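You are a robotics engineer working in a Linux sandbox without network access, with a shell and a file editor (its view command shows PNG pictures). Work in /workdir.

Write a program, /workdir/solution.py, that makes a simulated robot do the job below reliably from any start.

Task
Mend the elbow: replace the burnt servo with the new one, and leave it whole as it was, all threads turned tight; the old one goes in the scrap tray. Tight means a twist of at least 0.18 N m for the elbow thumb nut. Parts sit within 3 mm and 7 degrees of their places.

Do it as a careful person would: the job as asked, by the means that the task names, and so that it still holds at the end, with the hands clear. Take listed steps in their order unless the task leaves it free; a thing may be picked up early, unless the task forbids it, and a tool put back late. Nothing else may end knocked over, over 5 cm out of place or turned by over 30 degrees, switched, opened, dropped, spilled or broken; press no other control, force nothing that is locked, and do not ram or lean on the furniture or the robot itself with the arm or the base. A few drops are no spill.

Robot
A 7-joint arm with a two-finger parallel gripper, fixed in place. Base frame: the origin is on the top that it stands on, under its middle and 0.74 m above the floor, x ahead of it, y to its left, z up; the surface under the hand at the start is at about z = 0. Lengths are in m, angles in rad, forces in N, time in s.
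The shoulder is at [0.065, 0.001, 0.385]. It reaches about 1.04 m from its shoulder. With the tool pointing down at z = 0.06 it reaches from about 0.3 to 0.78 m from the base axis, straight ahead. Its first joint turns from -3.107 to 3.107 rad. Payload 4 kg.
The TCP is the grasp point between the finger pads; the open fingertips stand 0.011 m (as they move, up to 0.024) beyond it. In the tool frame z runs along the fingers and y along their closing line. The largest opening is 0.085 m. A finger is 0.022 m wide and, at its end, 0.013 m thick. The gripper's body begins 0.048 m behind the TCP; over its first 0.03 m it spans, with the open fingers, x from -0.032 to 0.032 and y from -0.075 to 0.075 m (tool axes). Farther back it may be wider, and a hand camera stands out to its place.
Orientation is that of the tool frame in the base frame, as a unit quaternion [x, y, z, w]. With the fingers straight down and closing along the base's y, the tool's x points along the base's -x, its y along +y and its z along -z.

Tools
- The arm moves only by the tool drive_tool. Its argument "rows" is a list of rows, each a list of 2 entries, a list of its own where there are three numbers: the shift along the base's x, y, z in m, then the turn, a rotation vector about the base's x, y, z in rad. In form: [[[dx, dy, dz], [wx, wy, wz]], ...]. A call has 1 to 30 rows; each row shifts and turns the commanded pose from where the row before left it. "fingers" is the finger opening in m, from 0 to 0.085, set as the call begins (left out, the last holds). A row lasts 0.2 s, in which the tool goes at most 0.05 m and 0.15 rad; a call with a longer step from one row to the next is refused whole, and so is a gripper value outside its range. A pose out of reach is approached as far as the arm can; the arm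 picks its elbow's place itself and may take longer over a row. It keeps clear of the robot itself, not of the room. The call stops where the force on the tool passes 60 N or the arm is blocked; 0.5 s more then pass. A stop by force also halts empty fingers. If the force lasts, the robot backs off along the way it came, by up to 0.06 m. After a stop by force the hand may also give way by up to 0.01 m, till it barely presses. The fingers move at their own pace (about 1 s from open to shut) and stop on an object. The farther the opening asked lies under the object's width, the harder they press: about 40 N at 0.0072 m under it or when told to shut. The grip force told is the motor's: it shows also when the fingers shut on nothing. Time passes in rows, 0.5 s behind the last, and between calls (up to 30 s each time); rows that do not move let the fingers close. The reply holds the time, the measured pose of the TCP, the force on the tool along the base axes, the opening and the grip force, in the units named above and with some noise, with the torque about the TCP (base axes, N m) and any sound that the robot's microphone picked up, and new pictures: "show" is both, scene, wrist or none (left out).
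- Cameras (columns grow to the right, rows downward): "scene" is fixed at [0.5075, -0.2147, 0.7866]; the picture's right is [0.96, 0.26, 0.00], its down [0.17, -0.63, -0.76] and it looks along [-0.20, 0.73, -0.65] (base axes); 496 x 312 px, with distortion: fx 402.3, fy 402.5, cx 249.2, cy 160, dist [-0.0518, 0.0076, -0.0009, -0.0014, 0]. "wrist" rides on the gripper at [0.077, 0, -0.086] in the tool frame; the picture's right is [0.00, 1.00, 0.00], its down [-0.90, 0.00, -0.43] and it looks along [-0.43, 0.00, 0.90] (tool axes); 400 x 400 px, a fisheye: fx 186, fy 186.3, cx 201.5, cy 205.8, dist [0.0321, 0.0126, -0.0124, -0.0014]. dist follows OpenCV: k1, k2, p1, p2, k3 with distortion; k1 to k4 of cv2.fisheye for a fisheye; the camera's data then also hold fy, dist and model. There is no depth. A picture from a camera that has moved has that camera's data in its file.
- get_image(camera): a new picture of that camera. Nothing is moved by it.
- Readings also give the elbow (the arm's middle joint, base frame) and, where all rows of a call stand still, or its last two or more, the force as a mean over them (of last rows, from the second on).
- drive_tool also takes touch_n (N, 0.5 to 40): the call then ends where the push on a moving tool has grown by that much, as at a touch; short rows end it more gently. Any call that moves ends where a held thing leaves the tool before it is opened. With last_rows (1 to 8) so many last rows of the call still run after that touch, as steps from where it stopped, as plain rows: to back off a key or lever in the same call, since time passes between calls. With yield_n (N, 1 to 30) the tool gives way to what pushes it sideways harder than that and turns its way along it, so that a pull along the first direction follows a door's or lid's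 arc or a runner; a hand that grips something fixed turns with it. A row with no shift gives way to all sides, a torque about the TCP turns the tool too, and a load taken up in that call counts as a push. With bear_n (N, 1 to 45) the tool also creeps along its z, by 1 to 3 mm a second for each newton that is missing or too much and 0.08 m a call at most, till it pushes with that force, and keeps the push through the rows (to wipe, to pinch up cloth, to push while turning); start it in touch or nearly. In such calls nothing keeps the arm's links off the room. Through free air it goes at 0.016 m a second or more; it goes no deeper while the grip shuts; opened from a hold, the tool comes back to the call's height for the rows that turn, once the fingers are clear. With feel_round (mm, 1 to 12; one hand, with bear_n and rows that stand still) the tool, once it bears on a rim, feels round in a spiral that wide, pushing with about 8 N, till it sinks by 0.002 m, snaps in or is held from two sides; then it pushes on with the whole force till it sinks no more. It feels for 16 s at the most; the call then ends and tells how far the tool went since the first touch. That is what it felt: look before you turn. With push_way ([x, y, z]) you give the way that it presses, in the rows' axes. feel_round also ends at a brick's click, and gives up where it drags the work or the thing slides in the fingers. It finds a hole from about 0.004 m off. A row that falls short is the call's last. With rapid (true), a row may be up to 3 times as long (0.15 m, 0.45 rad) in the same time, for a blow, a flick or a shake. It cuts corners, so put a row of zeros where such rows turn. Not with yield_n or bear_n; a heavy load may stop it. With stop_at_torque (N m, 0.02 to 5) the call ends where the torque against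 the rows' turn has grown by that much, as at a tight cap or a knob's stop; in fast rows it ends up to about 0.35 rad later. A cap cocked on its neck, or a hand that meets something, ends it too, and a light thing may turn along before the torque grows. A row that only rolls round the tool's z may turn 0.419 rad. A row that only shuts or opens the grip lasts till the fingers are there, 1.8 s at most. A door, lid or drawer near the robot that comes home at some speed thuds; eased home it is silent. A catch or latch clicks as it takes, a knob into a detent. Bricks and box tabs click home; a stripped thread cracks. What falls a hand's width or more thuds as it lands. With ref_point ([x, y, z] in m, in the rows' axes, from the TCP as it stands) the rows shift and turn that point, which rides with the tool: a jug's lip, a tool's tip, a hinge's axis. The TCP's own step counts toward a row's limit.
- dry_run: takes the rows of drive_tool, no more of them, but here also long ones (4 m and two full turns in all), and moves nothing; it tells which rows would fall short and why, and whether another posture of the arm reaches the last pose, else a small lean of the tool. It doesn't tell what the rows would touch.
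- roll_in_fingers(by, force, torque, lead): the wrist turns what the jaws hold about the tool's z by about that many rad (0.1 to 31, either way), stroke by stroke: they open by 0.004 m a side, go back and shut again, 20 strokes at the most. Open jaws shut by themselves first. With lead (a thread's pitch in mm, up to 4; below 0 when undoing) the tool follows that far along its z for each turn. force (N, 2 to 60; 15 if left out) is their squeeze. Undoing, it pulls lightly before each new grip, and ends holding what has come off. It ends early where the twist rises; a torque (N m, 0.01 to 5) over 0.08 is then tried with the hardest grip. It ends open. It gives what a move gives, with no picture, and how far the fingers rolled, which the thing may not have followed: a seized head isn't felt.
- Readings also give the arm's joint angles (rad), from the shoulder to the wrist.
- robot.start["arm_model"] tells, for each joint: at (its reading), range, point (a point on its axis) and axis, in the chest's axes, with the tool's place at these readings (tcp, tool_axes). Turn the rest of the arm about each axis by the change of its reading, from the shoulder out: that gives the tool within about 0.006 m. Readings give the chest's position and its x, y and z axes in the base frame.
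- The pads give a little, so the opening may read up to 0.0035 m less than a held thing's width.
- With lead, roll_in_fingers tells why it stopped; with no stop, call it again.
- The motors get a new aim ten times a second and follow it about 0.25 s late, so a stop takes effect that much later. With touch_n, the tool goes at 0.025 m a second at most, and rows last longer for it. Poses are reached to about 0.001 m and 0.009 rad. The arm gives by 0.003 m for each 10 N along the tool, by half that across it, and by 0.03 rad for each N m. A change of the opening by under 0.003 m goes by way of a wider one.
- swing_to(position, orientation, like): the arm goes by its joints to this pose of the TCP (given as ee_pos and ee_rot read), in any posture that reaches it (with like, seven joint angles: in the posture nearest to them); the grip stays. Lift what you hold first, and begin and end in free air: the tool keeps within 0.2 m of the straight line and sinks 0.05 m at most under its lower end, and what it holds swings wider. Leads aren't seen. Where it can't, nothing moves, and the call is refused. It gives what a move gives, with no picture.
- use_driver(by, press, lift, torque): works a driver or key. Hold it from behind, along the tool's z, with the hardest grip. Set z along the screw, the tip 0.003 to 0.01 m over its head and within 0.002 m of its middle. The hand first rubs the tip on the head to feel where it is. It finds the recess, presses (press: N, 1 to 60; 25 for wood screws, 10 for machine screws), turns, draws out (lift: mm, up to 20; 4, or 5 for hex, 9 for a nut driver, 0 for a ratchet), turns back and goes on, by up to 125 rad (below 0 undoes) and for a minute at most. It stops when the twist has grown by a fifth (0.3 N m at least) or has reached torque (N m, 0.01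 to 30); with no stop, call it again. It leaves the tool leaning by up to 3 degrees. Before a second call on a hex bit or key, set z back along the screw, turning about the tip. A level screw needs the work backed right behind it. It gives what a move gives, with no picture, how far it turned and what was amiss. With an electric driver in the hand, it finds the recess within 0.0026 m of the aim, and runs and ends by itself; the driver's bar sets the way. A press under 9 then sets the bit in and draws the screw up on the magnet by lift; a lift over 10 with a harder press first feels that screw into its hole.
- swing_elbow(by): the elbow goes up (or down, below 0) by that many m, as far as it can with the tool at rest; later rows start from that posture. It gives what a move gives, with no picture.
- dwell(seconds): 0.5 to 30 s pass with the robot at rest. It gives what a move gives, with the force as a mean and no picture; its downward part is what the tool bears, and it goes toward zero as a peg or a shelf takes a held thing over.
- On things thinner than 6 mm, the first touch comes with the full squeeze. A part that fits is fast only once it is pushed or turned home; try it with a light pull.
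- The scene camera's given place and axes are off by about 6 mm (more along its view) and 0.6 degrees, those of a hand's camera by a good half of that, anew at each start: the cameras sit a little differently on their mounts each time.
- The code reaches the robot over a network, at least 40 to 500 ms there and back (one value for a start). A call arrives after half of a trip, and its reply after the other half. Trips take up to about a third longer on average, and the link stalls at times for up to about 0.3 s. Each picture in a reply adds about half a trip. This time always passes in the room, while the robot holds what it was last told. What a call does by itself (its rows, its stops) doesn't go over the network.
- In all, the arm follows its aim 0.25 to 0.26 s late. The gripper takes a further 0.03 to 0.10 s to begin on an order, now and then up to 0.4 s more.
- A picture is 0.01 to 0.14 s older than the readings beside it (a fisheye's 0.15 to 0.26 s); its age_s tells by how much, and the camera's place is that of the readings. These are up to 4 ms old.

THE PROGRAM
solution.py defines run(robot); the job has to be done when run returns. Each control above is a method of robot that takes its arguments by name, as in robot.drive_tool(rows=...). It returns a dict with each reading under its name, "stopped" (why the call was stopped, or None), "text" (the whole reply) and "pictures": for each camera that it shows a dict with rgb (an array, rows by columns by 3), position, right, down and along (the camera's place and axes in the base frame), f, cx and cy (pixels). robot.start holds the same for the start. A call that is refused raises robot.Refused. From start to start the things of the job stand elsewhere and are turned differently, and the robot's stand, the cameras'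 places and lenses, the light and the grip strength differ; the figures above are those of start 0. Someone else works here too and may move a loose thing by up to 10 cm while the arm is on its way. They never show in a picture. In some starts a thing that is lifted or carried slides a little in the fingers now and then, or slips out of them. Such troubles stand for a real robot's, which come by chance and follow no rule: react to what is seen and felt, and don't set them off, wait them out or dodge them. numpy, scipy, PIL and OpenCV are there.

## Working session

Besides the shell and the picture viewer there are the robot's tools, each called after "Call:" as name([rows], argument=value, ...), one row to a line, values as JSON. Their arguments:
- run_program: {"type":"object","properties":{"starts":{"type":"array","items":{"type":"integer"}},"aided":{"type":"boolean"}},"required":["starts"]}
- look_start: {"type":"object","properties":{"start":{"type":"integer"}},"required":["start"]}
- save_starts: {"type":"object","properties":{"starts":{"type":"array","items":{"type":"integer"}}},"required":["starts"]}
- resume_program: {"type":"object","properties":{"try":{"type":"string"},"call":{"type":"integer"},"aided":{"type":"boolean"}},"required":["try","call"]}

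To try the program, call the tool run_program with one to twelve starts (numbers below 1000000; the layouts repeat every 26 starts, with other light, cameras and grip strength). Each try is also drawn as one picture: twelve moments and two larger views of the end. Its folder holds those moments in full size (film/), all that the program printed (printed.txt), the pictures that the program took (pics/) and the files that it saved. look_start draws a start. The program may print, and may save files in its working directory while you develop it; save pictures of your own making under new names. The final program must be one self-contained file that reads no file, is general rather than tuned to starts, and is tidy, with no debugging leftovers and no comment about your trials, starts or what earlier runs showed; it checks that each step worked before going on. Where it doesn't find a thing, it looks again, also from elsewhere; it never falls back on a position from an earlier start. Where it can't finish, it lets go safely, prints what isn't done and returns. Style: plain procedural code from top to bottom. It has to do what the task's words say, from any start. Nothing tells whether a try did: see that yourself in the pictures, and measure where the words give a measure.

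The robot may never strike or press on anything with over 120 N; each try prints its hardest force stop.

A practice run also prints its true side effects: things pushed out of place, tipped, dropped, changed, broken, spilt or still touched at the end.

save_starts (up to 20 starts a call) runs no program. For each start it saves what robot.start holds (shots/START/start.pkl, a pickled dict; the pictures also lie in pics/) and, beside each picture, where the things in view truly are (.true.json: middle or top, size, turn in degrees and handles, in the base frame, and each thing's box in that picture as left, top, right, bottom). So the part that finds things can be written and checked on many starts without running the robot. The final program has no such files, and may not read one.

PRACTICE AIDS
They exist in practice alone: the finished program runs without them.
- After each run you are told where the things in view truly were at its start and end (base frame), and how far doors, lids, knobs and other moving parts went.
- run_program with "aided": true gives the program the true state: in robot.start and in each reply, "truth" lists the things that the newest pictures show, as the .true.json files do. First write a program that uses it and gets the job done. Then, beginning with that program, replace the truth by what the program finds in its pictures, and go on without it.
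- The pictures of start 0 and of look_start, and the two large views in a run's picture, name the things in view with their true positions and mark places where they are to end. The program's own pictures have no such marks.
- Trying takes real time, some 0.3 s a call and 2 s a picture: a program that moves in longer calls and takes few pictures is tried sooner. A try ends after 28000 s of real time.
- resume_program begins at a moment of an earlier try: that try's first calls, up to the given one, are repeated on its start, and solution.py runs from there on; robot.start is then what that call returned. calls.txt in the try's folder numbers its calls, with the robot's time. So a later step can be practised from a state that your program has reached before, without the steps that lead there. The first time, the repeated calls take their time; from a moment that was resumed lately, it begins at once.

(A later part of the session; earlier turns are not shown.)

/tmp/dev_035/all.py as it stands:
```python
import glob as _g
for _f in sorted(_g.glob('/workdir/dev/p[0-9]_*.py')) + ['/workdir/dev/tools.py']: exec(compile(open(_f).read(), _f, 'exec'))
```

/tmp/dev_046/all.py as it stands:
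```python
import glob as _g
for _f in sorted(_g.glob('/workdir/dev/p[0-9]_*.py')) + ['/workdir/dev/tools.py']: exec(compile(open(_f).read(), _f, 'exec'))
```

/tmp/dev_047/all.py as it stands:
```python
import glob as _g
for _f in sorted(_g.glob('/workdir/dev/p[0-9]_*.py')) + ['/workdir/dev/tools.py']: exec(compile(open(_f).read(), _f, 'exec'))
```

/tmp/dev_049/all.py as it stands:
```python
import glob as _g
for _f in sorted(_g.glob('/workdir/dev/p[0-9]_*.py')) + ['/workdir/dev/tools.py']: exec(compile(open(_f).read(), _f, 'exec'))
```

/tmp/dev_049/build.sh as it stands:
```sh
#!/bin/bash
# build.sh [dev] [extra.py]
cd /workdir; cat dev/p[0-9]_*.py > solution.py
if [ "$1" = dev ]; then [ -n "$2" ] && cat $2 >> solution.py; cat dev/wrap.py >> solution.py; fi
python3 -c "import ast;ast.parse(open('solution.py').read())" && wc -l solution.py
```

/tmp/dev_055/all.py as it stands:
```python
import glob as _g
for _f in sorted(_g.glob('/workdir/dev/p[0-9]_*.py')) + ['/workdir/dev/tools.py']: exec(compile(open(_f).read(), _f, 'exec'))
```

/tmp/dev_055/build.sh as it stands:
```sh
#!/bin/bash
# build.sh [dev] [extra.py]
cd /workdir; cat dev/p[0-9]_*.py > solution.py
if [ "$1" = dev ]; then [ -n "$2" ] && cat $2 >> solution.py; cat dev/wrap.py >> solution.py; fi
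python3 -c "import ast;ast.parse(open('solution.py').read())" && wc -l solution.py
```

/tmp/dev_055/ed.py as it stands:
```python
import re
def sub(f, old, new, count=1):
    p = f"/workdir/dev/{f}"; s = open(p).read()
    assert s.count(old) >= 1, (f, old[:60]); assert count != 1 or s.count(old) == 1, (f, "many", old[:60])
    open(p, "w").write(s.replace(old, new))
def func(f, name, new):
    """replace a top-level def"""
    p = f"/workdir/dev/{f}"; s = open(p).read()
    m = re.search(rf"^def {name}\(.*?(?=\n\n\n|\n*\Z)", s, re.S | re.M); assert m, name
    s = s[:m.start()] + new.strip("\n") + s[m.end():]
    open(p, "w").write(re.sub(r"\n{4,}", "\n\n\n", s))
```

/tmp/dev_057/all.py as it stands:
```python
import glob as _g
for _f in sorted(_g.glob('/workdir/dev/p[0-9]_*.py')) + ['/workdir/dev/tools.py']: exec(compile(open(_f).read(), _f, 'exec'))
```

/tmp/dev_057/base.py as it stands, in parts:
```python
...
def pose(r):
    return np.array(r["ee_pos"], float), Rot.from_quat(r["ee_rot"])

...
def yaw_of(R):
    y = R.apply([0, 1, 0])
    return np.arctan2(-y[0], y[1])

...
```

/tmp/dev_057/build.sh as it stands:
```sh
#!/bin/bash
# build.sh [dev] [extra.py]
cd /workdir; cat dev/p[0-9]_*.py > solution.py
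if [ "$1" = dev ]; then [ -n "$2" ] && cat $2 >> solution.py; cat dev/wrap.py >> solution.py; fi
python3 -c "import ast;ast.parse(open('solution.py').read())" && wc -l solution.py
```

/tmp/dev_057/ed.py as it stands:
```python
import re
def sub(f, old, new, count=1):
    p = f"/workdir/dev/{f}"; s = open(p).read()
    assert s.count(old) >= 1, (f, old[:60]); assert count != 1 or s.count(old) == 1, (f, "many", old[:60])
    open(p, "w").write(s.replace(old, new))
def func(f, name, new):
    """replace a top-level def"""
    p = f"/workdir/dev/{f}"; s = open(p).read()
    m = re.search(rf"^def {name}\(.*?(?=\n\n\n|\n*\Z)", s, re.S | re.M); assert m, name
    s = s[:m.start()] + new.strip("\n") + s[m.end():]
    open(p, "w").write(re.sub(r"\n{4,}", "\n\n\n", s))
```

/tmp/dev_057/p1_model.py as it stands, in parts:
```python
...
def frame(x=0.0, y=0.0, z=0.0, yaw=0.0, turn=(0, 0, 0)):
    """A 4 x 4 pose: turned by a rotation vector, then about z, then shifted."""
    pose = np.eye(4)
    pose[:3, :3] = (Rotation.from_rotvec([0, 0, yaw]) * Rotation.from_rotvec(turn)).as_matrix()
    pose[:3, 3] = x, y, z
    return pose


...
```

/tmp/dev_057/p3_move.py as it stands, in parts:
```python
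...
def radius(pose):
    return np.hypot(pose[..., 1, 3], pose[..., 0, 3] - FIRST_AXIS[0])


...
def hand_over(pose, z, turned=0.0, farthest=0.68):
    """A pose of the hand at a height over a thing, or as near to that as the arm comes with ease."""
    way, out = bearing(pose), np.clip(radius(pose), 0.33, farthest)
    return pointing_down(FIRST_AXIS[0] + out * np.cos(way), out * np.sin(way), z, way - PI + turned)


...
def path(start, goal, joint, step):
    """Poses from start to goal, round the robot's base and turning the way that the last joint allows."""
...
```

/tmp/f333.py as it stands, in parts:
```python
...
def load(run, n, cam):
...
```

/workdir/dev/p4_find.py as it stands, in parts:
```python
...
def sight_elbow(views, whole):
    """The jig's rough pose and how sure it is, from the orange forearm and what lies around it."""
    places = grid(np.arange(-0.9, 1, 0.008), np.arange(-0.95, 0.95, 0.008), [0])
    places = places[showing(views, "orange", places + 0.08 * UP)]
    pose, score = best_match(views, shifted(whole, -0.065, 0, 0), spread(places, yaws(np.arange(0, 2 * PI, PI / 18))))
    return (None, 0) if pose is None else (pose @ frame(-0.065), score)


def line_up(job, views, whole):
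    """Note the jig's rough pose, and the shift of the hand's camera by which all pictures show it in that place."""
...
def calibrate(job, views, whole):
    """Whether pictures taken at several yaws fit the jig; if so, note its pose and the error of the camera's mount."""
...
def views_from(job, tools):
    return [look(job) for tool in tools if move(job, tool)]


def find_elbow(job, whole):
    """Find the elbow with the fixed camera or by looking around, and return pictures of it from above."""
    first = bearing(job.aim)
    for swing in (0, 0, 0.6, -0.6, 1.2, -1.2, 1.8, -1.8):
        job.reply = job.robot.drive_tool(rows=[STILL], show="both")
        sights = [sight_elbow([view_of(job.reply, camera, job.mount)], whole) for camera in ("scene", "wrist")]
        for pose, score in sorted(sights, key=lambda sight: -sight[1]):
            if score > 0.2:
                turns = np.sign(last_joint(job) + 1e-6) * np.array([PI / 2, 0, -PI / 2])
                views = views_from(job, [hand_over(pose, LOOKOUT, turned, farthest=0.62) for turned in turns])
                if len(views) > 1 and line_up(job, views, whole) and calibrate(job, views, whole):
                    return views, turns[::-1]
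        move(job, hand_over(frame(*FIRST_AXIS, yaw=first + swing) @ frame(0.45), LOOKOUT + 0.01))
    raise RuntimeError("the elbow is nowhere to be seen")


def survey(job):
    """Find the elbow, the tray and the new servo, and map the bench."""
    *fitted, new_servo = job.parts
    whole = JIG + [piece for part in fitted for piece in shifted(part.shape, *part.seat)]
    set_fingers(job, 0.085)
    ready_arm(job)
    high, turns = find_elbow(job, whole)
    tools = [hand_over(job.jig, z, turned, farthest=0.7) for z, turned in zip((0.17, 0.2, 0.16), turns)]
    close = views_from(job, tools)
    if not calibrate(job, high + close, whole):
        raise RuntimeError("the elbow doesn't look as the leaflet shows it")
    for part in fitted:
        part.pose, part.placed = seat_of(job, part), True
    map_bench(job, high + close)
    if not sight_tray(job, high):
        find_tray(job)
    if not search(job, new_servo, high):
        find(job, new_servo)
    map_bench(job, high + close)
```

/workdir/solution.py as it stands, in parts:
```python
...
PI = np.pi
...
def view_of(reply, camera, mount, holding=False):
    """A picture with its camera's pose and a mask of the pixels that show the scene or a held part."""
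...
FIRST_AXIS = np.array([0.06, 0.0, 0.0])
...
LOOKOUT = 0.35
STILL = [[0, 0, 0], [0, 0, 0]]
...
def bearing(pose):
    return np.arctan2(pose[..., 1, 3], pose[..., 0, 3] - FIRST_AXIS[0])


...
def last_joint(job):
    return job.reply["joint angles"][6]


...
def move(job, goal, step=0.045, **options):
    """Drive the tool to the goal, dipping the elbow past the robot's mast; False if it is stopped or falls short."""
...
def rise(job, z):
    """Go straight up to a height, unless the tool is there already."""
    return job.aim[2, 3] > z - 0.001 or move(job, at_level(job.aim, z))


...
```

```bash
cd /workdir; cat > /tmp/yw.py <<'E'
exec(open('/workdir/dev/all.py').read())
import re
rows = []
for run in sorted(r for p in ('04[0-8]*', '05[356]*') for r in glob.glob('runs/' + p) if os.path.exists(r + '/survey.pkl')):
    sv = load(run + '/survey.pkl'); y = np.degrees(yaw_of(sv['jig'])); e = (y + 22.5) % 45 - 22.5
    L = open(run + '/log.txt').read()
    extra = {}
    for m in re.finditer(r'> insert (.*?)\n(.*?)< insert (\w+)', L, re.S):
        extra.setdefault(m.group(1), []).append(m.group(2).count('< watch') if m.group(3) == 'True' else -m.group(2).count('< watch'))
    rows.append((abs(e), run[5:], round(e, 2), round(float(radius(sv['jig'])), 2), {k: v for k, v in extra.items() if max(map(abs, v)) > 1}))
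print(len(rows), 'sd', np.sqrt(np.mean([r[0] ** 2 for r in rows])))
for i, r in enumerate(sorted(rows, key=lambda r: -r[0])):
    if i < 14 or r[-1]: print(i, *r[1:])
E
python3 /tmp/yw.py
```

```text
64 sd 0.3675203872012184
0 053_start312 -0.96 0.44 {}
1 053_start315 -0.94 0.45 {'new servo': [2], 'forearm': [2], 'front nut': [3], 'back nut': [3]}
2 043_start1087 -0.76 0.44 {'horn': [2]}
3 055_start312 -0.74 0.44 {}
4 053_start317 -0.7 0.52 {'horn': [-1, 2]}
5 047_start235 -0.65 0.47 {'new servo': [4], 'bridge': [3]}
6 055_start317 -0.61 0.52 {'back nut': [2]}
7 047_start237 -0.59 0.45 {}
8 056_start321 0.54 0.47 {'new servo': [3], 'forearm': [0, 3]}
9 046_start207 -0.52 0.44 {}
10 055_start303 -0.52 0.5 {}
11 046_start224 -0.51 0.43 {}
12 047_start236 0.47 0.44 {}
13 055_start219 -0.45 0.44 {}
16 055_start193 -0.42 0.44 {'new servo': [0, -1, 3]}
20 047_start228 -0.35 0.43 {'new servo': [3]}
23 048_start207 -0.29 0.44 {'horn': [0, 3]}
27 055_start314 -0.27 0.44 {'forearm': [2]}
29 046_start219 -0.27 0.44 {'forearm': [-5, -5, -5, 1]}
42 056_start326 0.16 0.72 {'forearm': [2]}
44 048_start223 0.14 0.44 {'horn': [-2, 3]}
47 047_start231 -0.14 0.39 {'back nut': [-2, 1]}
56 055_start302 0.06 0.43 {'forearm': [3], 'bridge': [2]}
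58 047_start234 0.06 0.44 {'bridge': [2]}
59 046_start215 -0.05 0.47 {'horn': [3], 'back nut': [3]}
60 046_start222 -0.03 0.72 {'front nut': [4]}
62 047_start225 -0.02 0.5 {'forearm': [2]}
```

```bash
cd /workdir; cat > /tmp/e8.py <<'E'
exec(open('/workdir/dev/ed.py').read())
sub('p4_find.py', '''    tools = [hand_over(job.jig, z, turned, farthest=0.7) for z, turned in zip((0.17, 0.2, 0.16), turns)]
    close = views_from(job, tools)
''', '''    close = views_from(job, [hand_over(job.jig @ frame(x), z, turned, farthest=0.7)
                             for x, z, turned in zip((0.04, -0.04, 0.04), (0.17, 0.2, 0.16), turns)])
''')
E
python3 /tmp/e8.py; cat > dev/extra_survey.py <<'E'


def mend(job):
    y = np.degrees(yaw_of(job.jig))
    print("JIG", job.jig[:3, 3].round(4), "yaw err %.2f" % ((y + 22.5) % 45 - 22.5), "mount", (1000 * job.mount).round(1), "servo", job.parts[-1].pose[:2, 3].round(4), "tray", job.tray[:2, 3].round(4))
E
dev/build.sh dev dev/extra_survey.py
```

```text
1876 solution.py
```

Call:
run_program(starts=[333,312,315,317,235,321,330,336])

```text
start 333: the program ran to its end; ended at 42 s after 16 calls; force stops 0; side effects: none; picture: runs/058_start333/film.png
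truly, at the start (base frame, m): new servo middle [0.03, 0.319, 0.022], turned -142.0 degrees; servo horn middle [0.294, 0.371, 0.069], turned 45.0 degrees; forearm link middle [0.34, 0.416, 0.083], turned 45.0 degrees; bearing bridge middle [0.294, 0.371, 0.089], turned 45.0 degrees; elbow thumb nut middle [0.33, 0.335, 0.102], turned 45.0 degrees; elbow thumb nut middle [0.259, 0.406, 0.102], turned 45.0 degrees; burnt servo middle [0.286, 0.363, 0.044], turned 45.0 degrees; scrap top [0.46, 0.611, 0.004], turned 62.0 degrees; elbow leaflet middle [0.062, 0.564, 0.133], turned 52.0 degrees
truly, at the end (base frame, m): new servo middle [0.03, 0.319, 0.022], turned -142.0 degrees; servo horn middle [0.294, 0.371, 0.069], turned 45.0 degrees; forearm link middle [0.34, 0.416, 0.083], turned 45.0 degrees; bearing bridge middle [0.294, 0.371, 0.089], turned 45.0 degrees; elbow thumb nut middle [0.33, 0.335, 0.102], turned 45.0 degrees; elbow thumb nut middle [0.259, 0.406, 0.102], turned 45.0 degrees; burnt servo middle [0.286, 0.363, 0.044], turned 45.0 degrees; scrap top [0.46, 0.611, 0.004], turned 62.0 degrees; elbow leaflet middle [0.062, 0.564, 0.133], turned 52.0 degrees; scrap tray middle [0.46, 0.611, 0.018], turned 62.0 degrees
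JIG [ 0.2941  0.3694 -0.    ] yaw err -0.02 mount [ 3.9  1.  -4.5 -3.7 13.9 -0.5] servo [0.0303 0.3171] tray [0.4571 0.6092]
Done: the new servo is in, both nuts are tight, and the burnt servo is in the tray.
calls 16 cpu 11

start 312: the program ran to its end; ended at 35 s after 16 calls; force stops 0; side effects: none; picture: runs/058_start312/film.png
truly, at the start (base frame, m): new servo middle [0.124, 0.261, 0.022], turned -131.0 degrees; forearm link middle [0.34, 0.416, 0.083], turned 45.0 degrees; bearing bridge middle [0.294, 0.371, 0.089], turned 45.0 degrees; elbow thumb nut middle [0.33, 0.335, 0.102], turned 45.0 degrees; elbow thumb nut middle [0.259, 0.406, 0.102], turned 45.0 degrees; burnt servo middle [0.286, 0.363, 0.044], turned 45.0 degrees; scrap top [0.461, 0.684, 0.004], turned 80.0 degrees
truly, at the end (base frame, m): new servo middle [0.124, 0.261, 0.022], turned -131.0 degrees; forearm link middle [0.34, 0.416, 0.083], turned 45.0 degrees; bearing bridge middle [0.294, 0.371, 0.089], turned 45.0 degrees; elbow thumb nut middle [0.33, 0.335, 0.102], turned 45.0 degrees; elbow thumb nut middle [0.259, 0.406, 0.102], turned 45.0 degrees; burnt servo middle [0.286, 0.363, 0.044], turned 45.0 degrees; scrap top [0.461, 0.684, 0.004], turned 80.0 degrees; elbow leaflet middle [0.045, 0.446, 0.133], turned 58.0 degrees; scrap tray middle [0.461, 0.684, 0.018], turned 80.0 degrees
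JIG [0.2929 0.371  0.0001] yaw err -0.12 mount [ 3.   0.8  1.8 -5.5  4.   2. ] servo [0.1232 0.2623] tray [0.4592 0.6829]
Done: the new servo is in, both nuts are tight, and the burnt servo is in the tray.
calls 16 cpu 12

start 315: the program ran to its end; ended at 40 s after 16 calls; force stops 0; side effects: none; picture: runs/058_start315/film.png
truly, at the start (base frame, m): new servo middle [0.521, 0.078, 0.022], turned -102.0 degrees; forearm link middle [0.517, 0.24, 0.083], turned 45.0 degrees; bearing bridge middle [0.471, 0.194, 0.089], turned 45.0 degrees; elbow thumb nut middle [0.506, 0.158, 0.102], turned 45.0 degrees; elbow thumb nut middle [0.436, 0.229, 0.102], turned 45.0 degrees; burnt servo middle [0.463, 0.186, 0.044], turned 45.0 degrees; scrap top [0.655, 0.389, 0.004], turned 64.0 degrees; elbow leaflet middle [0.278, 0.424, 0.133], turned 57.0 degrees
truly, at the end (base frame, m): new servo middle [0.521, 0.078, 0.022], turned -102.0 degrees; forearm link middle [0.517, 0.24, 0.083], turned 45.0 degrees; bearing bridge middle [0.471, 0.194, 0.089], turned 45.0 degrees; elbow thumb nut middle [0.506, 0.158, 0.102], turned 45.0 degrees; elbow thumb nut middle [0.436, 0.229, 0.102], turned 45.0 degrees; burnt servo middle [0.463, 0.186, 0.044], turned 45.0 degrees; scrap top [0.655, 0.389, 0.004], turned 64.0 degrees; scrap tray middle [0.655, 0.389, 0.018], turned 64.0 degrees; elbow leaflet middle [0.278, 0.424, 0.133], turned 57.0 degrees
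JIG [ 0.4713  0.1924 -0.    ] yaw err 0.06 mount [-0.3 -0.2  3.   3.4 -1.3 -0.1] servo [0.5211 0.0764] tray [0.652  0.3873]
Done: the new servo is in, both nuts are tight, and the burnt servo is in the tray.
calls 16 cpu 9

start 317: the program ran to its end; ended at 38 s after 16 calls; force stops 0; side effects: none; picture: runs/058_start317/film.png
truly, at the start (base frame, m): new servo middle [0.035, -0.314, 0.022], turned -17.0 degrees; forearm link middle [0.204, -0.552, 0.083], turned -45.0 degrees; bearing bridge middle [0.158, -0.506, 0.089], turned -45.0 degrees; elbow thumb nut middle [0.123, -0.542, 0.102], turned -45.0 degrees; elbow thumb nut middle [0.194, -0.471, 0.102], turned -45.0 degrees; burnt servo middle [0.151, -0.499, 0.044], turned -45.0 degrees; scrap top [0.456, -0.726, 0.004], turned -32.0 degrees; elbow leaflet middle [0.329, -0.295, 0.133], turned -26.0 degrees
truly, at the end (base frame, m): new servo middle [0.035, -0.314, 0.022], turned -17.0 degrees; forearm link middle [0.204, -0.552, 0.083], turned -45.0 degrees; bearing bridge middle [0.158, -0.506, 0.089], turned -45.0 degrees; elbow thumb nut middle [0.123, -0.542, 0.102], turned -45.0 degrees; elbow thumb nut middle [0.194, -0.471, 0.102], turned -45.0 degrees; burnt servo middle [0.151, -0.499, 0.044], turned -45.0 degrees; scrap top [0.456, -0.726, 0.004], turned -32.0 degrees; elbow leaflet middle [0.329, -0.295, 0.133], turned -26.0 degrees; scrap tray middle [0.456, -0.726, 0.018], turned -32.0 degrees
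JIG [ 0.1591 -0.506  -0.0001] yaw err -0.37 mount [ 1.1 -2.1 -5.5 -1.5  6.  -0.8] servo [ 0.0375 -0.3135] tray [ 0.4554 -0.7247]
Done: the new servo is in, both nuts are tight, and the burnt servo is in the tray.
calls 16 cpu 12

start 235: the program ran to its end; ended at 39 s after 16 calls; force stops 0; side effects: none; picture: runs/058_start235/film.png
truly, at the start (base frame, m): new servo middle [0.391, -0.04, 0.022], turned -160.0 degrees; forearm link middle [0.552, 0.204, 0.083], turned 45.0 degrees; bearing bridge middle [0.506, 0.158, 0.089], turned 45.0 degrees; elbow thumb nut middle [0.542, 0.123, 0.102], turned 45.0 degrees; elbow thumb nut middle [0.471, 0.194, 0.102], turned 45.0 degrees; burnt servo middle [0.499, 0.151, 0.044], turned 45.0 degrees; scrap top [0.688, 0.445, 0.004], turned 30.0 degrees; elbow leaflet middle [0.287, 0.388, 0.133], turned 55.0 degrees
truly, at the end (base frame, m): new servo middle [0.391, -0.04, 0.022], turned -160.0 degrees; forearm link middle [0.552, 0.204, 0.083], turned 45.0 degrees; bearing bridge middle [0.506, 0.158, 0.089], turned 45.0 degrees; elbow thumb nut middle [0.542, 0.123, 0.102], turned 45.0 degrees; elbow thumb nut middle [0.471, 0.194, 0.102], turned 45.0 degrees; burnt servo middle [0.499, 0.151, 0.044], turned 45.0 degrees; scrap top [0.688, 0.445, 0.004], turned 30.0 degrees; elbow leaflet middle [0.287, 0.388, 0.133], turned 55.0 degrees; scrap tray middle [0.688, 0.445, 0.018], turned 30.0 degrees
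JIG [0.5067 0.1572 0.0001] yaw err 0.08 mount [ 0.6  1.1  4.7 -2.3  0.9  6.6] servo [ 0.3914 -0.0406] tray [0.6892 0.4414]
Done: the new servo is in, both nuts are tight, and the burnt servo is in the tray.
calls 16 cpu 11

start 321: the program ran to its end; ended at 39 s after 16 calls; force stops 0; side effects: none; picture: runs/058_start321/film.png
truly, at the start (base frame, m): new servo middle [0.326, 0.039, 0.022], turned -101.0 degrees; forearm link middle [0.552, 0.204, 0.083], turned 45.0 degrees; bearing bridge middle [0.506, 0.158, 0.089], turned 45.0 degrees; elbow thumb nut middle [0.542, 0.123, 0.102], turned 45.0 degrees; elbow thumb nut middle [0.471, 0.194, 0.102], turned 45.0 degrees; burnt servo middle [0.499, 0.151, 0.044], turned 45.0 degrees; scrap top [0.67, 0.441, 0.004], turned 25.0 degrees; elbow leaflet middle [0.303, 0.338, 0.133], turned 43.0 degrees
truly, at the end (base frame, m): new servo middle [0.326, 0.039, 0.022], turned -101.0 degrees; forearm link middle [0.552, 0.204, 0.083], turned 45.0 degrees; bearing bridge middle [0.506, 0.158, 0.089], turned 45.0 degrees; elbow thumb nut middle [0.542, 0.123, 0.102], turned 45.0 degrees; elbow thumb nut middle [0.471, 0.194, 0.102], turned 45.0 degrees; burnt servo middle [0.499, 0.151, 0.044], turned 45.0 degrees; scrap top [0.67, 0.441, 0.004], turned 25.0 degrees; elbow leaflet middle [0.303, 0.338, 0.133], turned 43.0 degrees; scrap tray middle [0.67, 0.441, 0.018], turned 25.0 degrees
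JIG [0.5048 0.1581 0.0001] yaw err -0.13 mount [-0.2  0.8  8.2 -5.1  0.3  9.1] servo [0.3245 0.0395] tray [0.67   0.4379]
Done: the new servo is in, both nuts are tight, and the burnt servo is in the tray.
calls 16 cpu 10

start 330: the program ran to its end; ended at 40 s after 15 calls; force stops 0; side effects: none; picture: runs/058_start330/film.png
truly, at the start (base frame, m): new servo middle [0.595, 0.016, 0.022], turned -37.0 degrees; forearm link middle [0.715, -0.004, 0.083], turned 180.0 degrees; bearing bridge middle [0.78, -0.004, 0.089], turned 180.0 degrees; elbow thumb nut middle [0.78, 0.046, 0.102], turned 180.0 degrees; elbow thumb nut middle [0.78, -0.054, 0.102], turned 180.0 degrees; burnt servo middle [0.791, -0.004, 0.044], turned 180.0 degrees; scrap top [0.456, -0.081, 0.004], turned -158.0 degrees; scrap tray middle [0.456, -0.081, 0.018], turned -158.0 degrees; elbow leaflet middle [0.689, -0.339, 0.133], turned 168.0 degrees; orange filament spool middle [0.32, -0.374, 0.033], turned -163.0 degrees; output flange middle [0.34, 0.066, 0.029], turned -167.0 degrees
truly, at the end (base frame, m): new servo middle [0.595, 0.016, 0.022], turned -37.0 degrees; forearm link middle [0.715, -0.004, 0.083], turned 180.0 degrees; bearing bridge middle [0.78, -0.004, 0.089], turned 180.0 degrees; elbow thumb nut middle [0.78, 0.046, 0.102], turned 180.0 degrees; elbow thumb nut middle [0.78, -0.054, 0.102], turned 180.0 degrees; burnt servo middle [0.791, -0.004, 0.044], turned 180.0 degrees; scrap top [0.456, -0.081, 0.004], turned -158.0 degrees; elbow leaflet middle [0.689, -0.339, 0.133], turned 168.0 degrees; scrap tray middle [0.456, -0.081, 0.018], turned -158.0 degrees
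JIG [ 0.7805 -0.0035  0.    ] yaw err -0.00 mount [ 7.3  1.7  2.6  0.5  8.6 -0. ] servo [0.5956 0.0165] tray [ 0.46   -0.0815]
Done: the new servo is in, both nuts are tight, and the burnt servo is in the tray.
calls 15 cpu 11

start 336: the program ran to its end; ended at 36 s after 16 calls; force stops 0; side effects: none; picture: runs/058_start336/film.png
truly, at the start (base frame, m): new servo middle [0.187, -0.194, 0.022], turned -16.0 degrees; servo horn middle [0.054, -0.47, 0.069], turned -90.0 degrees; forearm link middle [0.054, -0.535, 0.083], turned -90.0 degrees; bearing bridge middle [0.054, -0.47, 0.089], turned -90.0 degrees; elbow thumb nut middle [0.004, -0.47, 0.102], turned -90.0 degrees; elbow thumb nut middle [0.104, -0.47, 0.102], turned -90.0 degrees; burnt servo middle [0.054, -0.459, 0.044], turned -90.0 degrees; scrap top [0.134, -0.693, 0.004], turned -90.0 degrees; elbow leaflet middle [0.332, -0.56, 0.133], turned -82.0 degrees; scrap tray middle [0.134, -0.693, 0.018], turned -90.0 degrees
truly, at the end (base frame, m): new servo middle [0.187, -0.194, 0.022], turned -16.0 degrees; servo horn middle [0.054, -0.47, 0.069], turned -90.0 degrees; forearm link middle [0.054, -0.535, 0.083], turned -90.0 degrees; bearing bridge middle [0.054, -0.47, 0.089], turned -90.0 degrees; elbow thumb nut middle [0.004, -0.47, 0.102], turned -90.0 degrees; elbow thumb nut middle [0.104, -0.47, 0.102], turned -90.0 degrees; burnt servo middle [0.054, -0.459, 0.044], turned -90.0 degrees; scrap top [0.134, -0.693, 0.004], turned -90.0 degrees; scrap tray middle [0.134, -0.693, 0.018], turned -90.0 degrees; elbow leaflet middle [0.332, -0.56, 0.133], turned -82.0 degrees
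JIG [ 0.0531 -0.4708  0.0001] yaw err -0.23 mount [ 1.9 -2.7  6.9  1.3  3.3  3.6] servo [ 0.1862 -0.1976] tray [ 0.1297 -0.6933]
Done: the new servo is in, both nuts are tight, and the burnt servo is in the tray.
calls 16 cpu 9
```

```bash
cd /workdir; dev/build.sh; cat dev/p1_model.py; python3 - <<'E'
import ast, re, collections
src = open('/workdir/solution.py').read(); t = ast.parse(src)
used = collections.Counter(n.id for n in ast.walk(t) if isinstance(n, ast.Name) and isinstance(n.ctx, ast.Load))
for n in t.body:
    names = [n.name] if isinstance(n, ast.FunctionDef) else [x.id for x in ast.walk(n) if isinstance(x, ast.Name) and isinstance(x.ctx, ast.Store)] if isinstance(n, ast.Assign) else [a.asname or a.name for a in n.names] if isinstance(n, (ast.Import, ast.ImportFrom)) else []
    for a in names:
        if not used[a]: print('unused', a)
    if isinstance(n, ast.FunctionDef):
        loads = {x.id for x in ast.walk(n) if isinstance(x, ast.Name) and isinstance(x.ctx, ast.Load)}
        for a in [x.id for x in ast.walk(n) if isinstance(x, ast.Name) and isinstance(x.ctx, ast.Store)] + [a.arg for a in n.args.args]:
            if a not in loads and a != '_': print('unused local', n.name, a)
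print('long', [i + 1 for i, l in enumerate(src.split('\n')) if len(l) > 120]); print(re.findall(r'.*(?:open\(|truth|pickle|print\().*', src))
E
```

```text
1797 solution.py
"""Replace the burnt servo of the elbow joint with the new one."""
from itertools import product
from types import SimpleNamespace

import cv2
import numpy as np
from scipy import ndimage
from scipy.spatial.transform import Rotation

PI = np.pi
UP = np.array([0.0, 0.0, 1.0])
SIDES = (-1, 1)


# ---------------------------------------------------------------- poses

def frame(x=0.0, y=0.0, z=0.0, yaw=0.0, turn=(0, 0, 0)):
    """A 4 x 4 pose: turned by a rotation vector, then about z, then shifted."""
    pose = np.eye(4)
    pose[:3, :3] = (Rotation.from_rotvec([0, 0, yaw]) * Rotation.from_rotvec(turn)).as_matrix()
    pose[:3, 3] = x, y, z
    return pose


def apply(pose, points):
    return np.asarray(points, float) @ pose[:3, :3].T + pose[:3, 3]


def apply_each(poses, points):
    return points @ poses[:, :3, :3].transpose(0, 2, 1) + poses[:, None, :3, 3]


def inverse(pose):
    return np.linalg.inv(pose)


def raised(pose, by):
    return frame(z=by) @ pose


def wrap(angle):
    return (angle + PI) % (2 * PI) - PI


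def yaw_of(pose):
    return np.arctan2(-pose[..., 0, 1], pose[..., 1, 1])


def tilt(pose):
    return np.arccos(np.clip(pose[..., 2, 2], -1, 1))


def turned_about(point, turn):
    return frame(*point, turn=turn) @ frame(*-np.asarray(point))


def turn_between(a, b):
    return Rotation.from_matrix(b[:3, :3] @ a[:3, :3].T).as_rotvec()


def distance(a, b):
    return np.linalg.norm(a[:3, 3] - b[:3, 3])


def angle(a, b):
    return np.linalg.norm(turn_between(a, b))


def grid(*axes):
    return np.stack(np.meshgrid(*axes, indexing="ij"), -1).reshape(-1, len(axes))


# ---------------------------------------------------------------- shapes

ANGLES = np.radians(np.arange(0, 360, 15))
NORMALS = np.stack([np.cos(ANGLES), np.sin(ANGLES)], 1)


def disc(radius, x=0.0, y=0.0):
    return [(x, y, radius)]


def block(x0, x1, y0, y1, radius=0.5):
    x0, x1, y0, y1 = *sorted([x0, x1]), *sorted([y0, y1])
    return [(x, y, radius) for x in (x0 + radius, x1 - radius) for y in (y0 + radius, y1 - radius)]


def solid(circles, z0, z1, colour=None, rims="top"):
    """An upright prism over the hull of some circles (x, y, radius), all given in mm.

    rims names the outlines that show as edges; a solid without height is a hole's mouth or a mark.
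    """
    circles = np.array(circles, float) / 1000
    fine = np.linspace(0, 2 * PI, 181)
    ways = np.stack([np.cos(fine), np.sin(fine)], 1)
    outer = circles[np.argmax(ways @ circles[:, :2].T + circles[:, 2], 1)]
    hull = outer[:, :2] + outer[:, 2:] * ways
    length = np.r_[0, np.cumsum(np.linalg.norm(np.diff(hull, axis=0), axis=1))]
    count = int(np.clip(length[-1] / 0.002, 12, 120))
    at = (np.arange(count) + 0.5) * length[-1] / count
    facing = np.interp(at, length, fine)
    return SimpleNamespace(
        outline=np.stack([np.interp(at, length, hull[:, k]) for k in (0, 1)], 1),
        normals=np.stack([np.cos(facing), np.sin(facing)], 1),
        corners=circles[:, :2] + circles[:, 2:] * np.sign(circles[:, :2]) * 0.7,
        reach=np.max(NORMALS @ circles[:, :2].T + circles[:, 2], 1),
        z0=z0 / 1000, z1=z1 / 1000, colour=colour, rims=rims)


def shifted(shape, x, y, z):
    return [SimpleNamespace(**{**vars(piece), "outline": piece.outline + [x, y], "z0": piece.z0 + z,
                               "z1": piece.z1 + z, "reach": piece.reach + NORMALS @ [x, y]}) for piece in shape]


def at_height(points, z):
    return np.c_[points, np.full(len(points), z)]


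def rims_of(piece):
    return np.vstack([at_height(piece.outline, piece.z0), at_height(piece.outline, piece.z1)])


def points_on(shape):
    """A thin cloud of points over the shape's faces."""
    points = []
    for piece in [piece for piece in shape if piece.z1 > piece.z0]:
        rims, middle = rims_of(piece), np.r_[piece.outline.mean(0), 0]
        levels = np.linspace(piece.z0, piece.z1, 2 + int((piece.z1 - piece.z0) / 0.025))
        points += [at_height(piece.outline[::4], z) for z in levels]
        points.append(((rims - middle) * [0.5, 0.5, 1] + middle)[::8])
    return np.vstack(points)


def depth_in(piece, points):
    """How far points lie inside the outline of a solid."""
    return np.min(piece.reach - points[:, :2] @ NORMALS.T, 1)


def finger_reach(opening):
    """How far the fingertips stand beyond the TCP."""
    return np.interp(opening, [0.02, 0.036, 0.045, 0.06, 0.085], [0.0241, 0.0231, 0.0218, 0.0189, 0.0107])


def hand_shape(opening):
    """Fingers, knuckles, body and camera in the tool frame."""
    half, tip = 500 * opening, 1000 * finger_reach(opening)
    shape = [solid(block(-11, 11, s * half, s * (half + 13)), tip - 45, tip) for s in SIDES]
    shape += [solid(block(-19, 19, s * (half + 2), s * (half + 35)), -70, tip - 44) for s in SIDES]
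    shape += [solid(block(-15, 15, s * 45, s * 75), -90, -34) for s in SIDES]
    shape += [solid(block(-8, 8, s * (half + 13), s * (half + 42)), -50, tip - 31) for s in SIDES]
    return shape + [solid(block(-36, 36, -66, 66, 20), -140, -50), solid(block(40, 102, -22, 22, 8), -130, -70)]


WRIST = [solid(disc(50), -330, -150)]
JIG = [
    solid(block(-170, 149.7, -69.7, 69.7), 0, 11.8),
    solid([(-140, 0, 16), (0, 0, 22)], 12, 21.8, "white"),
    solid([(-114.8, 0, 5.8), (-60.2, 0, 5.8)], 21.8, 21.8),
    solid([(0, -50, 12), (0, 50, 12)], 12, 21.8),
    solid(block(-37.3, 15.3, -16, 16), 22, 35.8, rims=""),
    solid(block(-34.3, 12.6, -13.2, 13.2), 35.8, 35.8),
    solid(block(103, 116.4, -20, 20), 12, 71, rims=""),
    *[solid(block(103, 116.4, 16 * s, 20 * s), 71, 79.5) for s in SIDES],
    *[solid(disc(7, 0, 50 * s), 22, 84) for s in SIDES],
    *[solid(disc(3, 0, 50 * s), 84, 103, rims="") for s in SIDES],
    *[solid(disc(3.5, x, 58.2 * s), 11.8, 11.8) for x in (-158.6, 138.3) for s in SIDES]]
SERVO = [
    solid(block(-22.4, 22.4, -12.2, 12.2, 1), 1, 34.4, "dark", "top foot"),
    solid(block(-22.4, 22.4, -12.2, 12.2, 1), 30.8, 30.8),
    solid(disc(8, 11), 34.4, 37, rims=""),
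    solid(disc(2.8, 11), 37, 44),
    *[solid(disc(1.3, 19.3 * s, 9.4 * t), 34.9, 34.9) for s in SIDES for t in SIDES]]
BURNT_SERVO = [SimpleNamespace(**{**vars(SERVO[0]), "colour": "scorched"}), *SERVO[1:]]
SERVO_SIDES = [
    solid(block(-22.4, 22.4, -12.2, 12.2, 1), 5.5, 30, rims="foot corners"),
    solid(block(-15.5, 15.5, -12.2, 12.2), 14.5, 27.3, rims="top foot corners")]
PIN = 0.009
HORN = [
    solid(disc(13.8), 1, 12, "red", "top foot"),
    *[solid(disc(2.2, 0, 9 * s), 12, 19.6) for s in SIDES]]
FOREARM = [
    solid([(-50, 0, 13), (85, 0, 13)], 0.6, 12, "orange", "top foot"),
    solid(disc(17.8, -50), 0.6, 12, "orange", "top foot"),
    solid([(-10.2, 0, 3.3), (40.2, 0, 3.3)], 12, 12),
    solid(disc(3.9, 85.3), 12, 12),
    solid(disc(4.7, -50), 12, 23),
    *[solid(disc(2.5, -50, 9.1 * s), 12, 12) for s in SIDES]]
BRIDGE = [
    solid([(0, -50, 12.9), (0, 50, 12.9)], 0, 10, "grey", "top foot"),
    solid(disc(5.5), 10, 10),
    *[solid(disc(3.5, 0, 50 * s), 10, 10) for s in SIDES]]
NUT = [
    solid(disc(13.5), 3.8, 15, "dark", "top foot"),
    solid(disc(8), 0, 3.8, rims=""),
    solid(disc(5), 15, 15),
    solid(disc(2.7), 15, 15)]
TRAY = [solid(block(-70, 70, -55, 55, 9), 3, 35, "red")]
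TRAY_WALLS = [
    solid(block(-70, 70, -55, 55), 0, 4),
    *[solid(block(-70, 70, 51 * s, 55 * s), 0, 35) for s in SIDES],
    *[solid(block(66 * s, 70 * s, -55, 55), 0, 35) for s in SIDES]]


def new_part(name, shape, seat, rise, grips, lead, spots=(), marks=(), metal="steel", alike=(0,), sides=(),
             screwed=False):
    """A part and how it is handled; lengths are given in mm.

    seat: its place on the jig; rise: the TCP's height over its foot in a grip; grips: the hand's yaw
    against the part and the width there; lead: how far over the seat it begins to engage;
    spots: where else than at its middle it can be gripped;
    alike: turns that leave its outline the same; marks: the tips of its metal pins, which tell these apart;
    sides: further edges that show when it has fallen over.
    """
    body = np.vstack([rims_of(piece) for piece in shape if piece.colour])
    return SimpleNamespace(
        name=name, shape=shape, middle=(body.min(0) + body.max(0)) / 2, size=np.ptp(body, axis=0),
        seat=np.array(seat) / 1000, rise=rise / 1000, lead=lead / 1000, spots=np.array([(0, 0), *spots]) / 1000,
        grips=[(yaw, width / 1000) for yaw, width in grips], marks=np.reshape(marks, (-1, 3)) / 1000,
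        metal=metal, alike=alike, in_full=[*shape, *sides], screwed=screwed, round=len(shape[0].corners) == 1,
        pose=None, placed=False)


def new_parts():
    """The nuts, bridge, forearm, horn and burnt servo in the order of taking off, then the new servo."""
    across, along, all_round = (PI / 2, -PI / 2), (0, PI), np.arange(8) * PI / 4
    servo = dict(seat=(-11, 0, 22), rise=42, lead=14, marks=[(11, 0, 44)], metal="brass", alike=(0, PI),
                 sides=SERVO_SIDES, grips=[*product(across, [45]), *product(along, [24.4])])
    return [
        *[new_part(name, NUT, (0, y, 94), 26.5, product(all_round, [27.4]), 9, screwed=True)
          for name, y in (("front nut", -50), ("back nut", 50))],
        new_part("bridge", BRIDGE, (0, 0, 84), 26, product(across, [26]), 19, spots=product([0], (-44, -22, 22, 44))),
        new_part("forearm", FOREARM, (50, 0, 71), 25.5, product(along, [26]), 9,
                 spots=product((-20, 20, 45, 70), [0]), marks=[(-50, 0, 23)]),
        new_part("horn", HORN, (0, 0, 59), 26, product(all_round + PI / 2, [28]), 7,
                 marks=[(0, 9, 19.6), (0, -9, 19.6)], alike=np.radians(np.arange(-90, 90, 4))),
        new_part("burnt servo", BURNT_SERVO, **servo),
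        new_part("new servo", SERVO, **servo)]
unused run
long []
['def footprint(job, points):', '    top = footprint(job, apply(job.jig, MAP_POINTS[wood.ravel()]))', '            under = footprint(job, rims)', 'def in_the_open(job, part):', '            job.unknown[footprint(job, apply(spot, points_on(part.shape)))] = 0.1', '        if not in_the_open(job, part) and grasp(job, part):', '        if in_the_open(job, part):', '    print(f"Stopped, as {trouble}. Not done: {\'; \'.join(undone) or \'the last look into the tray\'}.")', '            print(f"Going over it once more, as {trouble}.")', '        print("Done: the new servo is in, both nuts are tight, and the burnt servo is in the tray.")']
```

```bash
cd /workdir; cat > /tmp/e9.py <<'E'
exec(open('/workdir/dev/ed.py').read())
func('p4_find.py', 'find_elbow', '''def inspect(job, whole, pose):
    """Pictures from high over a pose and from close by, if they show the elbow there; else None."""
    turns = np.sign(last_joint(job) + 1e-6) * np.array([PI / 2, 0, -PI / 2])
    high = views_from(job, [hand_over(pose, LOOKOUT, turned, farthest=0.62) for turned in turns])
    if len(high) > 1 and line_up(job, high, whole) and calibrate(job, high, whole):
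        close = views_from(job, [hand_over(job.jig @ frame(x), z, turned, farthest=0.7)
                                 for x, z, turned in zip((0.04, -0.04, 0.04), (0.17, 0.2, 0.16), turns[::-1])])
        if calibrate(job, high + close, whole):
            return high, close
        rise(job, LOOKOUT)
    return None


def find_elbow(job, whole):
    """Find the elbow with the fixed camera or by looking around, and return pictures of it from above."""
    first = bearing(job.aim)
    for swing in (0, 0, 0.6, -0.6, 1.2, -1.2, 1.8, -1.8):
        job.reply = job.robot.drive_tool(rows=[STILL], show="both")
        sights = [sight_elbow([view_of(job.reply, camera, job.mount)], whole) for camera in ("scene", "wrist")]
        for pose, score in sorted(sights, key=lambda sight: -sight[1]):
            pictures = inspect(job, whole, pose) if score > 0.2 else None
            if pictures:
                return pictures
        move(job, hand_over(frame(*FIRST_AXIS, yaw=first + swing) @ frame(0.45), LOOKOUT + 0.01))
    raise RuntimeError("the elbow is nowhere to be seen")
''')
sub('p4_find.py', '''    high, turns = find_elbow(job, whole)
    close = views_from(job, [hand_over(job.jig @ frame(x), z, turned, farthest=0.7)
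                             for x, z, turned in zip((0.04, -0.04, 0.04), (0.17, 0.2, 0.16), turns)])
    if not calibrate(job, high + close, whole):
        raise RuntimeError("the elbow doesn't look as the leaflet shows it")
''', '''    high, close = find_elbow(job, whole)
''')
E
python3 /tmp/e9.py; dev/build.sh; sed -n '/^def sight_elbow/,/^# ---/p' solution.py; awk 'length>120' solution.py | wc -l; rm -rf /tmp/dev_059; cp -r dev /tmp/dev_059
```

```text
1804 solution.py
def sight_elbow(views, whole):
    """The jig's rough pose and how sure it is, from the orange forearm and what lies around it."""
    places = grid(np.arange(-0.9, 1, 0.008), np.arange(-0.95, 0.95, 0.008), [0])
    places = places[showing(views, "orange", places + 0.08 * UP)]
    pose, score = best_match(views, shifted(whole, -0.065, 0, 0), spread(places, yaws(np.arange(0, 2 * PI, PI / 18))))
    return (None, 0) if pose is None else (pose @ frame(-0.065), score)


def line_up(job, views, whole):
    """Note the jig's rough pose, and the shift of the hand's camera by which all pictures show it in that place."""
    pose, score = max((sight_elbow([view], whole) for view in views), key=lambda sight: sight[1])
    if score > 0.25:
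        steps = np.linspace(-0.03, 0.03, 11)
        around = spread(pose[:3, 3] + grid(steps, steps, [0]), yaws([yaw_of(pose)]))
        places = np.concatenate([best_match([view], whole, around)[0][:2, 3] for view in views])
        terms = np.vstack([np.c_[np.eye(2), -view.given[:2, :2]] for view in views])
        x, y, right, down = np.linalg.lstsq(terms, places, rcond=None)[0]
        job.jig = frame(x, y, yaw=yaw_of(pose))
        for view in views:
            view.mount = job.mount + [right, down, 0, 0, 0, 0]
    return score > 0.25


def calibrate(job, views, whole):
    """Whether pictures taken at several yaws fit the jig; if so, note its pose and the error of the camera's mount."""
    leeway = [0.005, 0.005, 0.0007, 0.002, 0.002, 0.03, 0.004, 0.004, 0.006, 0.008, 0.008, 0.008]
    pose, share, mount = fit(views, whole, job.jig, leeway, radii=(5, 4, 3, 2, 1.5, 1.5))
    if share > 0.6:
        job.jig, job.mount = pose, mount
        for view in views:
            view.mount = mount
    return share > 0.6


def views_from(job, tools):
    return [look(job) for tool in tools if move(job, tool)]


def inspect(job, whole, pose):
    """Pictures from high over a pose and from close by, if they show the elbow there; else None."""
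    turns = np.sign(last_joint(job) + 1e-6) * np.array([PI / 2, 0, -PI / 2])
    high = views_from(job, [hand_over(pose, LOOKOUT, turned, farthest=0.62) for turned in turns])
    if len(high) > 1 and line_up(job, high, whole) and calibrate(job, high, whole):
        close = views_from(job, [hand_over(job.jig @ frame(x), z, turned, farthest=0.7)
                                 for x, z, turned in zip((0.04, -0.04, 0.04), (0.17, 0.2, 0.16), turns[::-1])])
        if calibrate(job, high + close, whole):
            return high, close
        rise(job, LOOKOUT)
    return None


def find_elbow(job, whole):
    """Find the elbow with the fixed camera or by looking around, and return pictures of it from above."""
    first = bearing(job.aim)
    for swing in (0, 0, 0.6, -0.6, 1.2, -1.2, 1.8, -1.8):
        job.reply = job.robot.drive_tool(rows=[STILL], show="both")
        sights = [sight_elbow([view_of(job.reply, camera, job.mount)], whole) for camera in ("scene", "wrist")]
        for pose, score in sorted(sights, key=lambda sight: -sight[1]):
            pictures = inspect(job, whole, pose) if score > 0.2 else None
            if pictures:
                return pictures
        move(job, hand_over(frame(*FIRST_AXIS, yaw=first + swing) @ frame(0.45), LOOKOUT + 0.01))
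    raise RuntimeError("the elbow is nowhere to be seen")


def survey(job):
    """Find the elbow, the tray and the new servo, and map the bench."""
    *fitted, new_servo = job.parts
    whole = JIG + [piece for part in fitted for piece in shifted(part.shape, *part.seat)]
    set_fingers(job, 0.085)
    ready_arm(job)
    high, close = find_elbow(job, whole)
    for part in fitted:
        part.pose, part.placed = seat_of(job, part), True
    map_bench(job, high + close)
    if not sight_tray(job, high):
        find_tray(job)
    if not search(job, new_servo, high):
        find(job, new_servo)
    map_bench(job, high + close)


# ---------------------------------------------------------------- choosing grips and places
0
```

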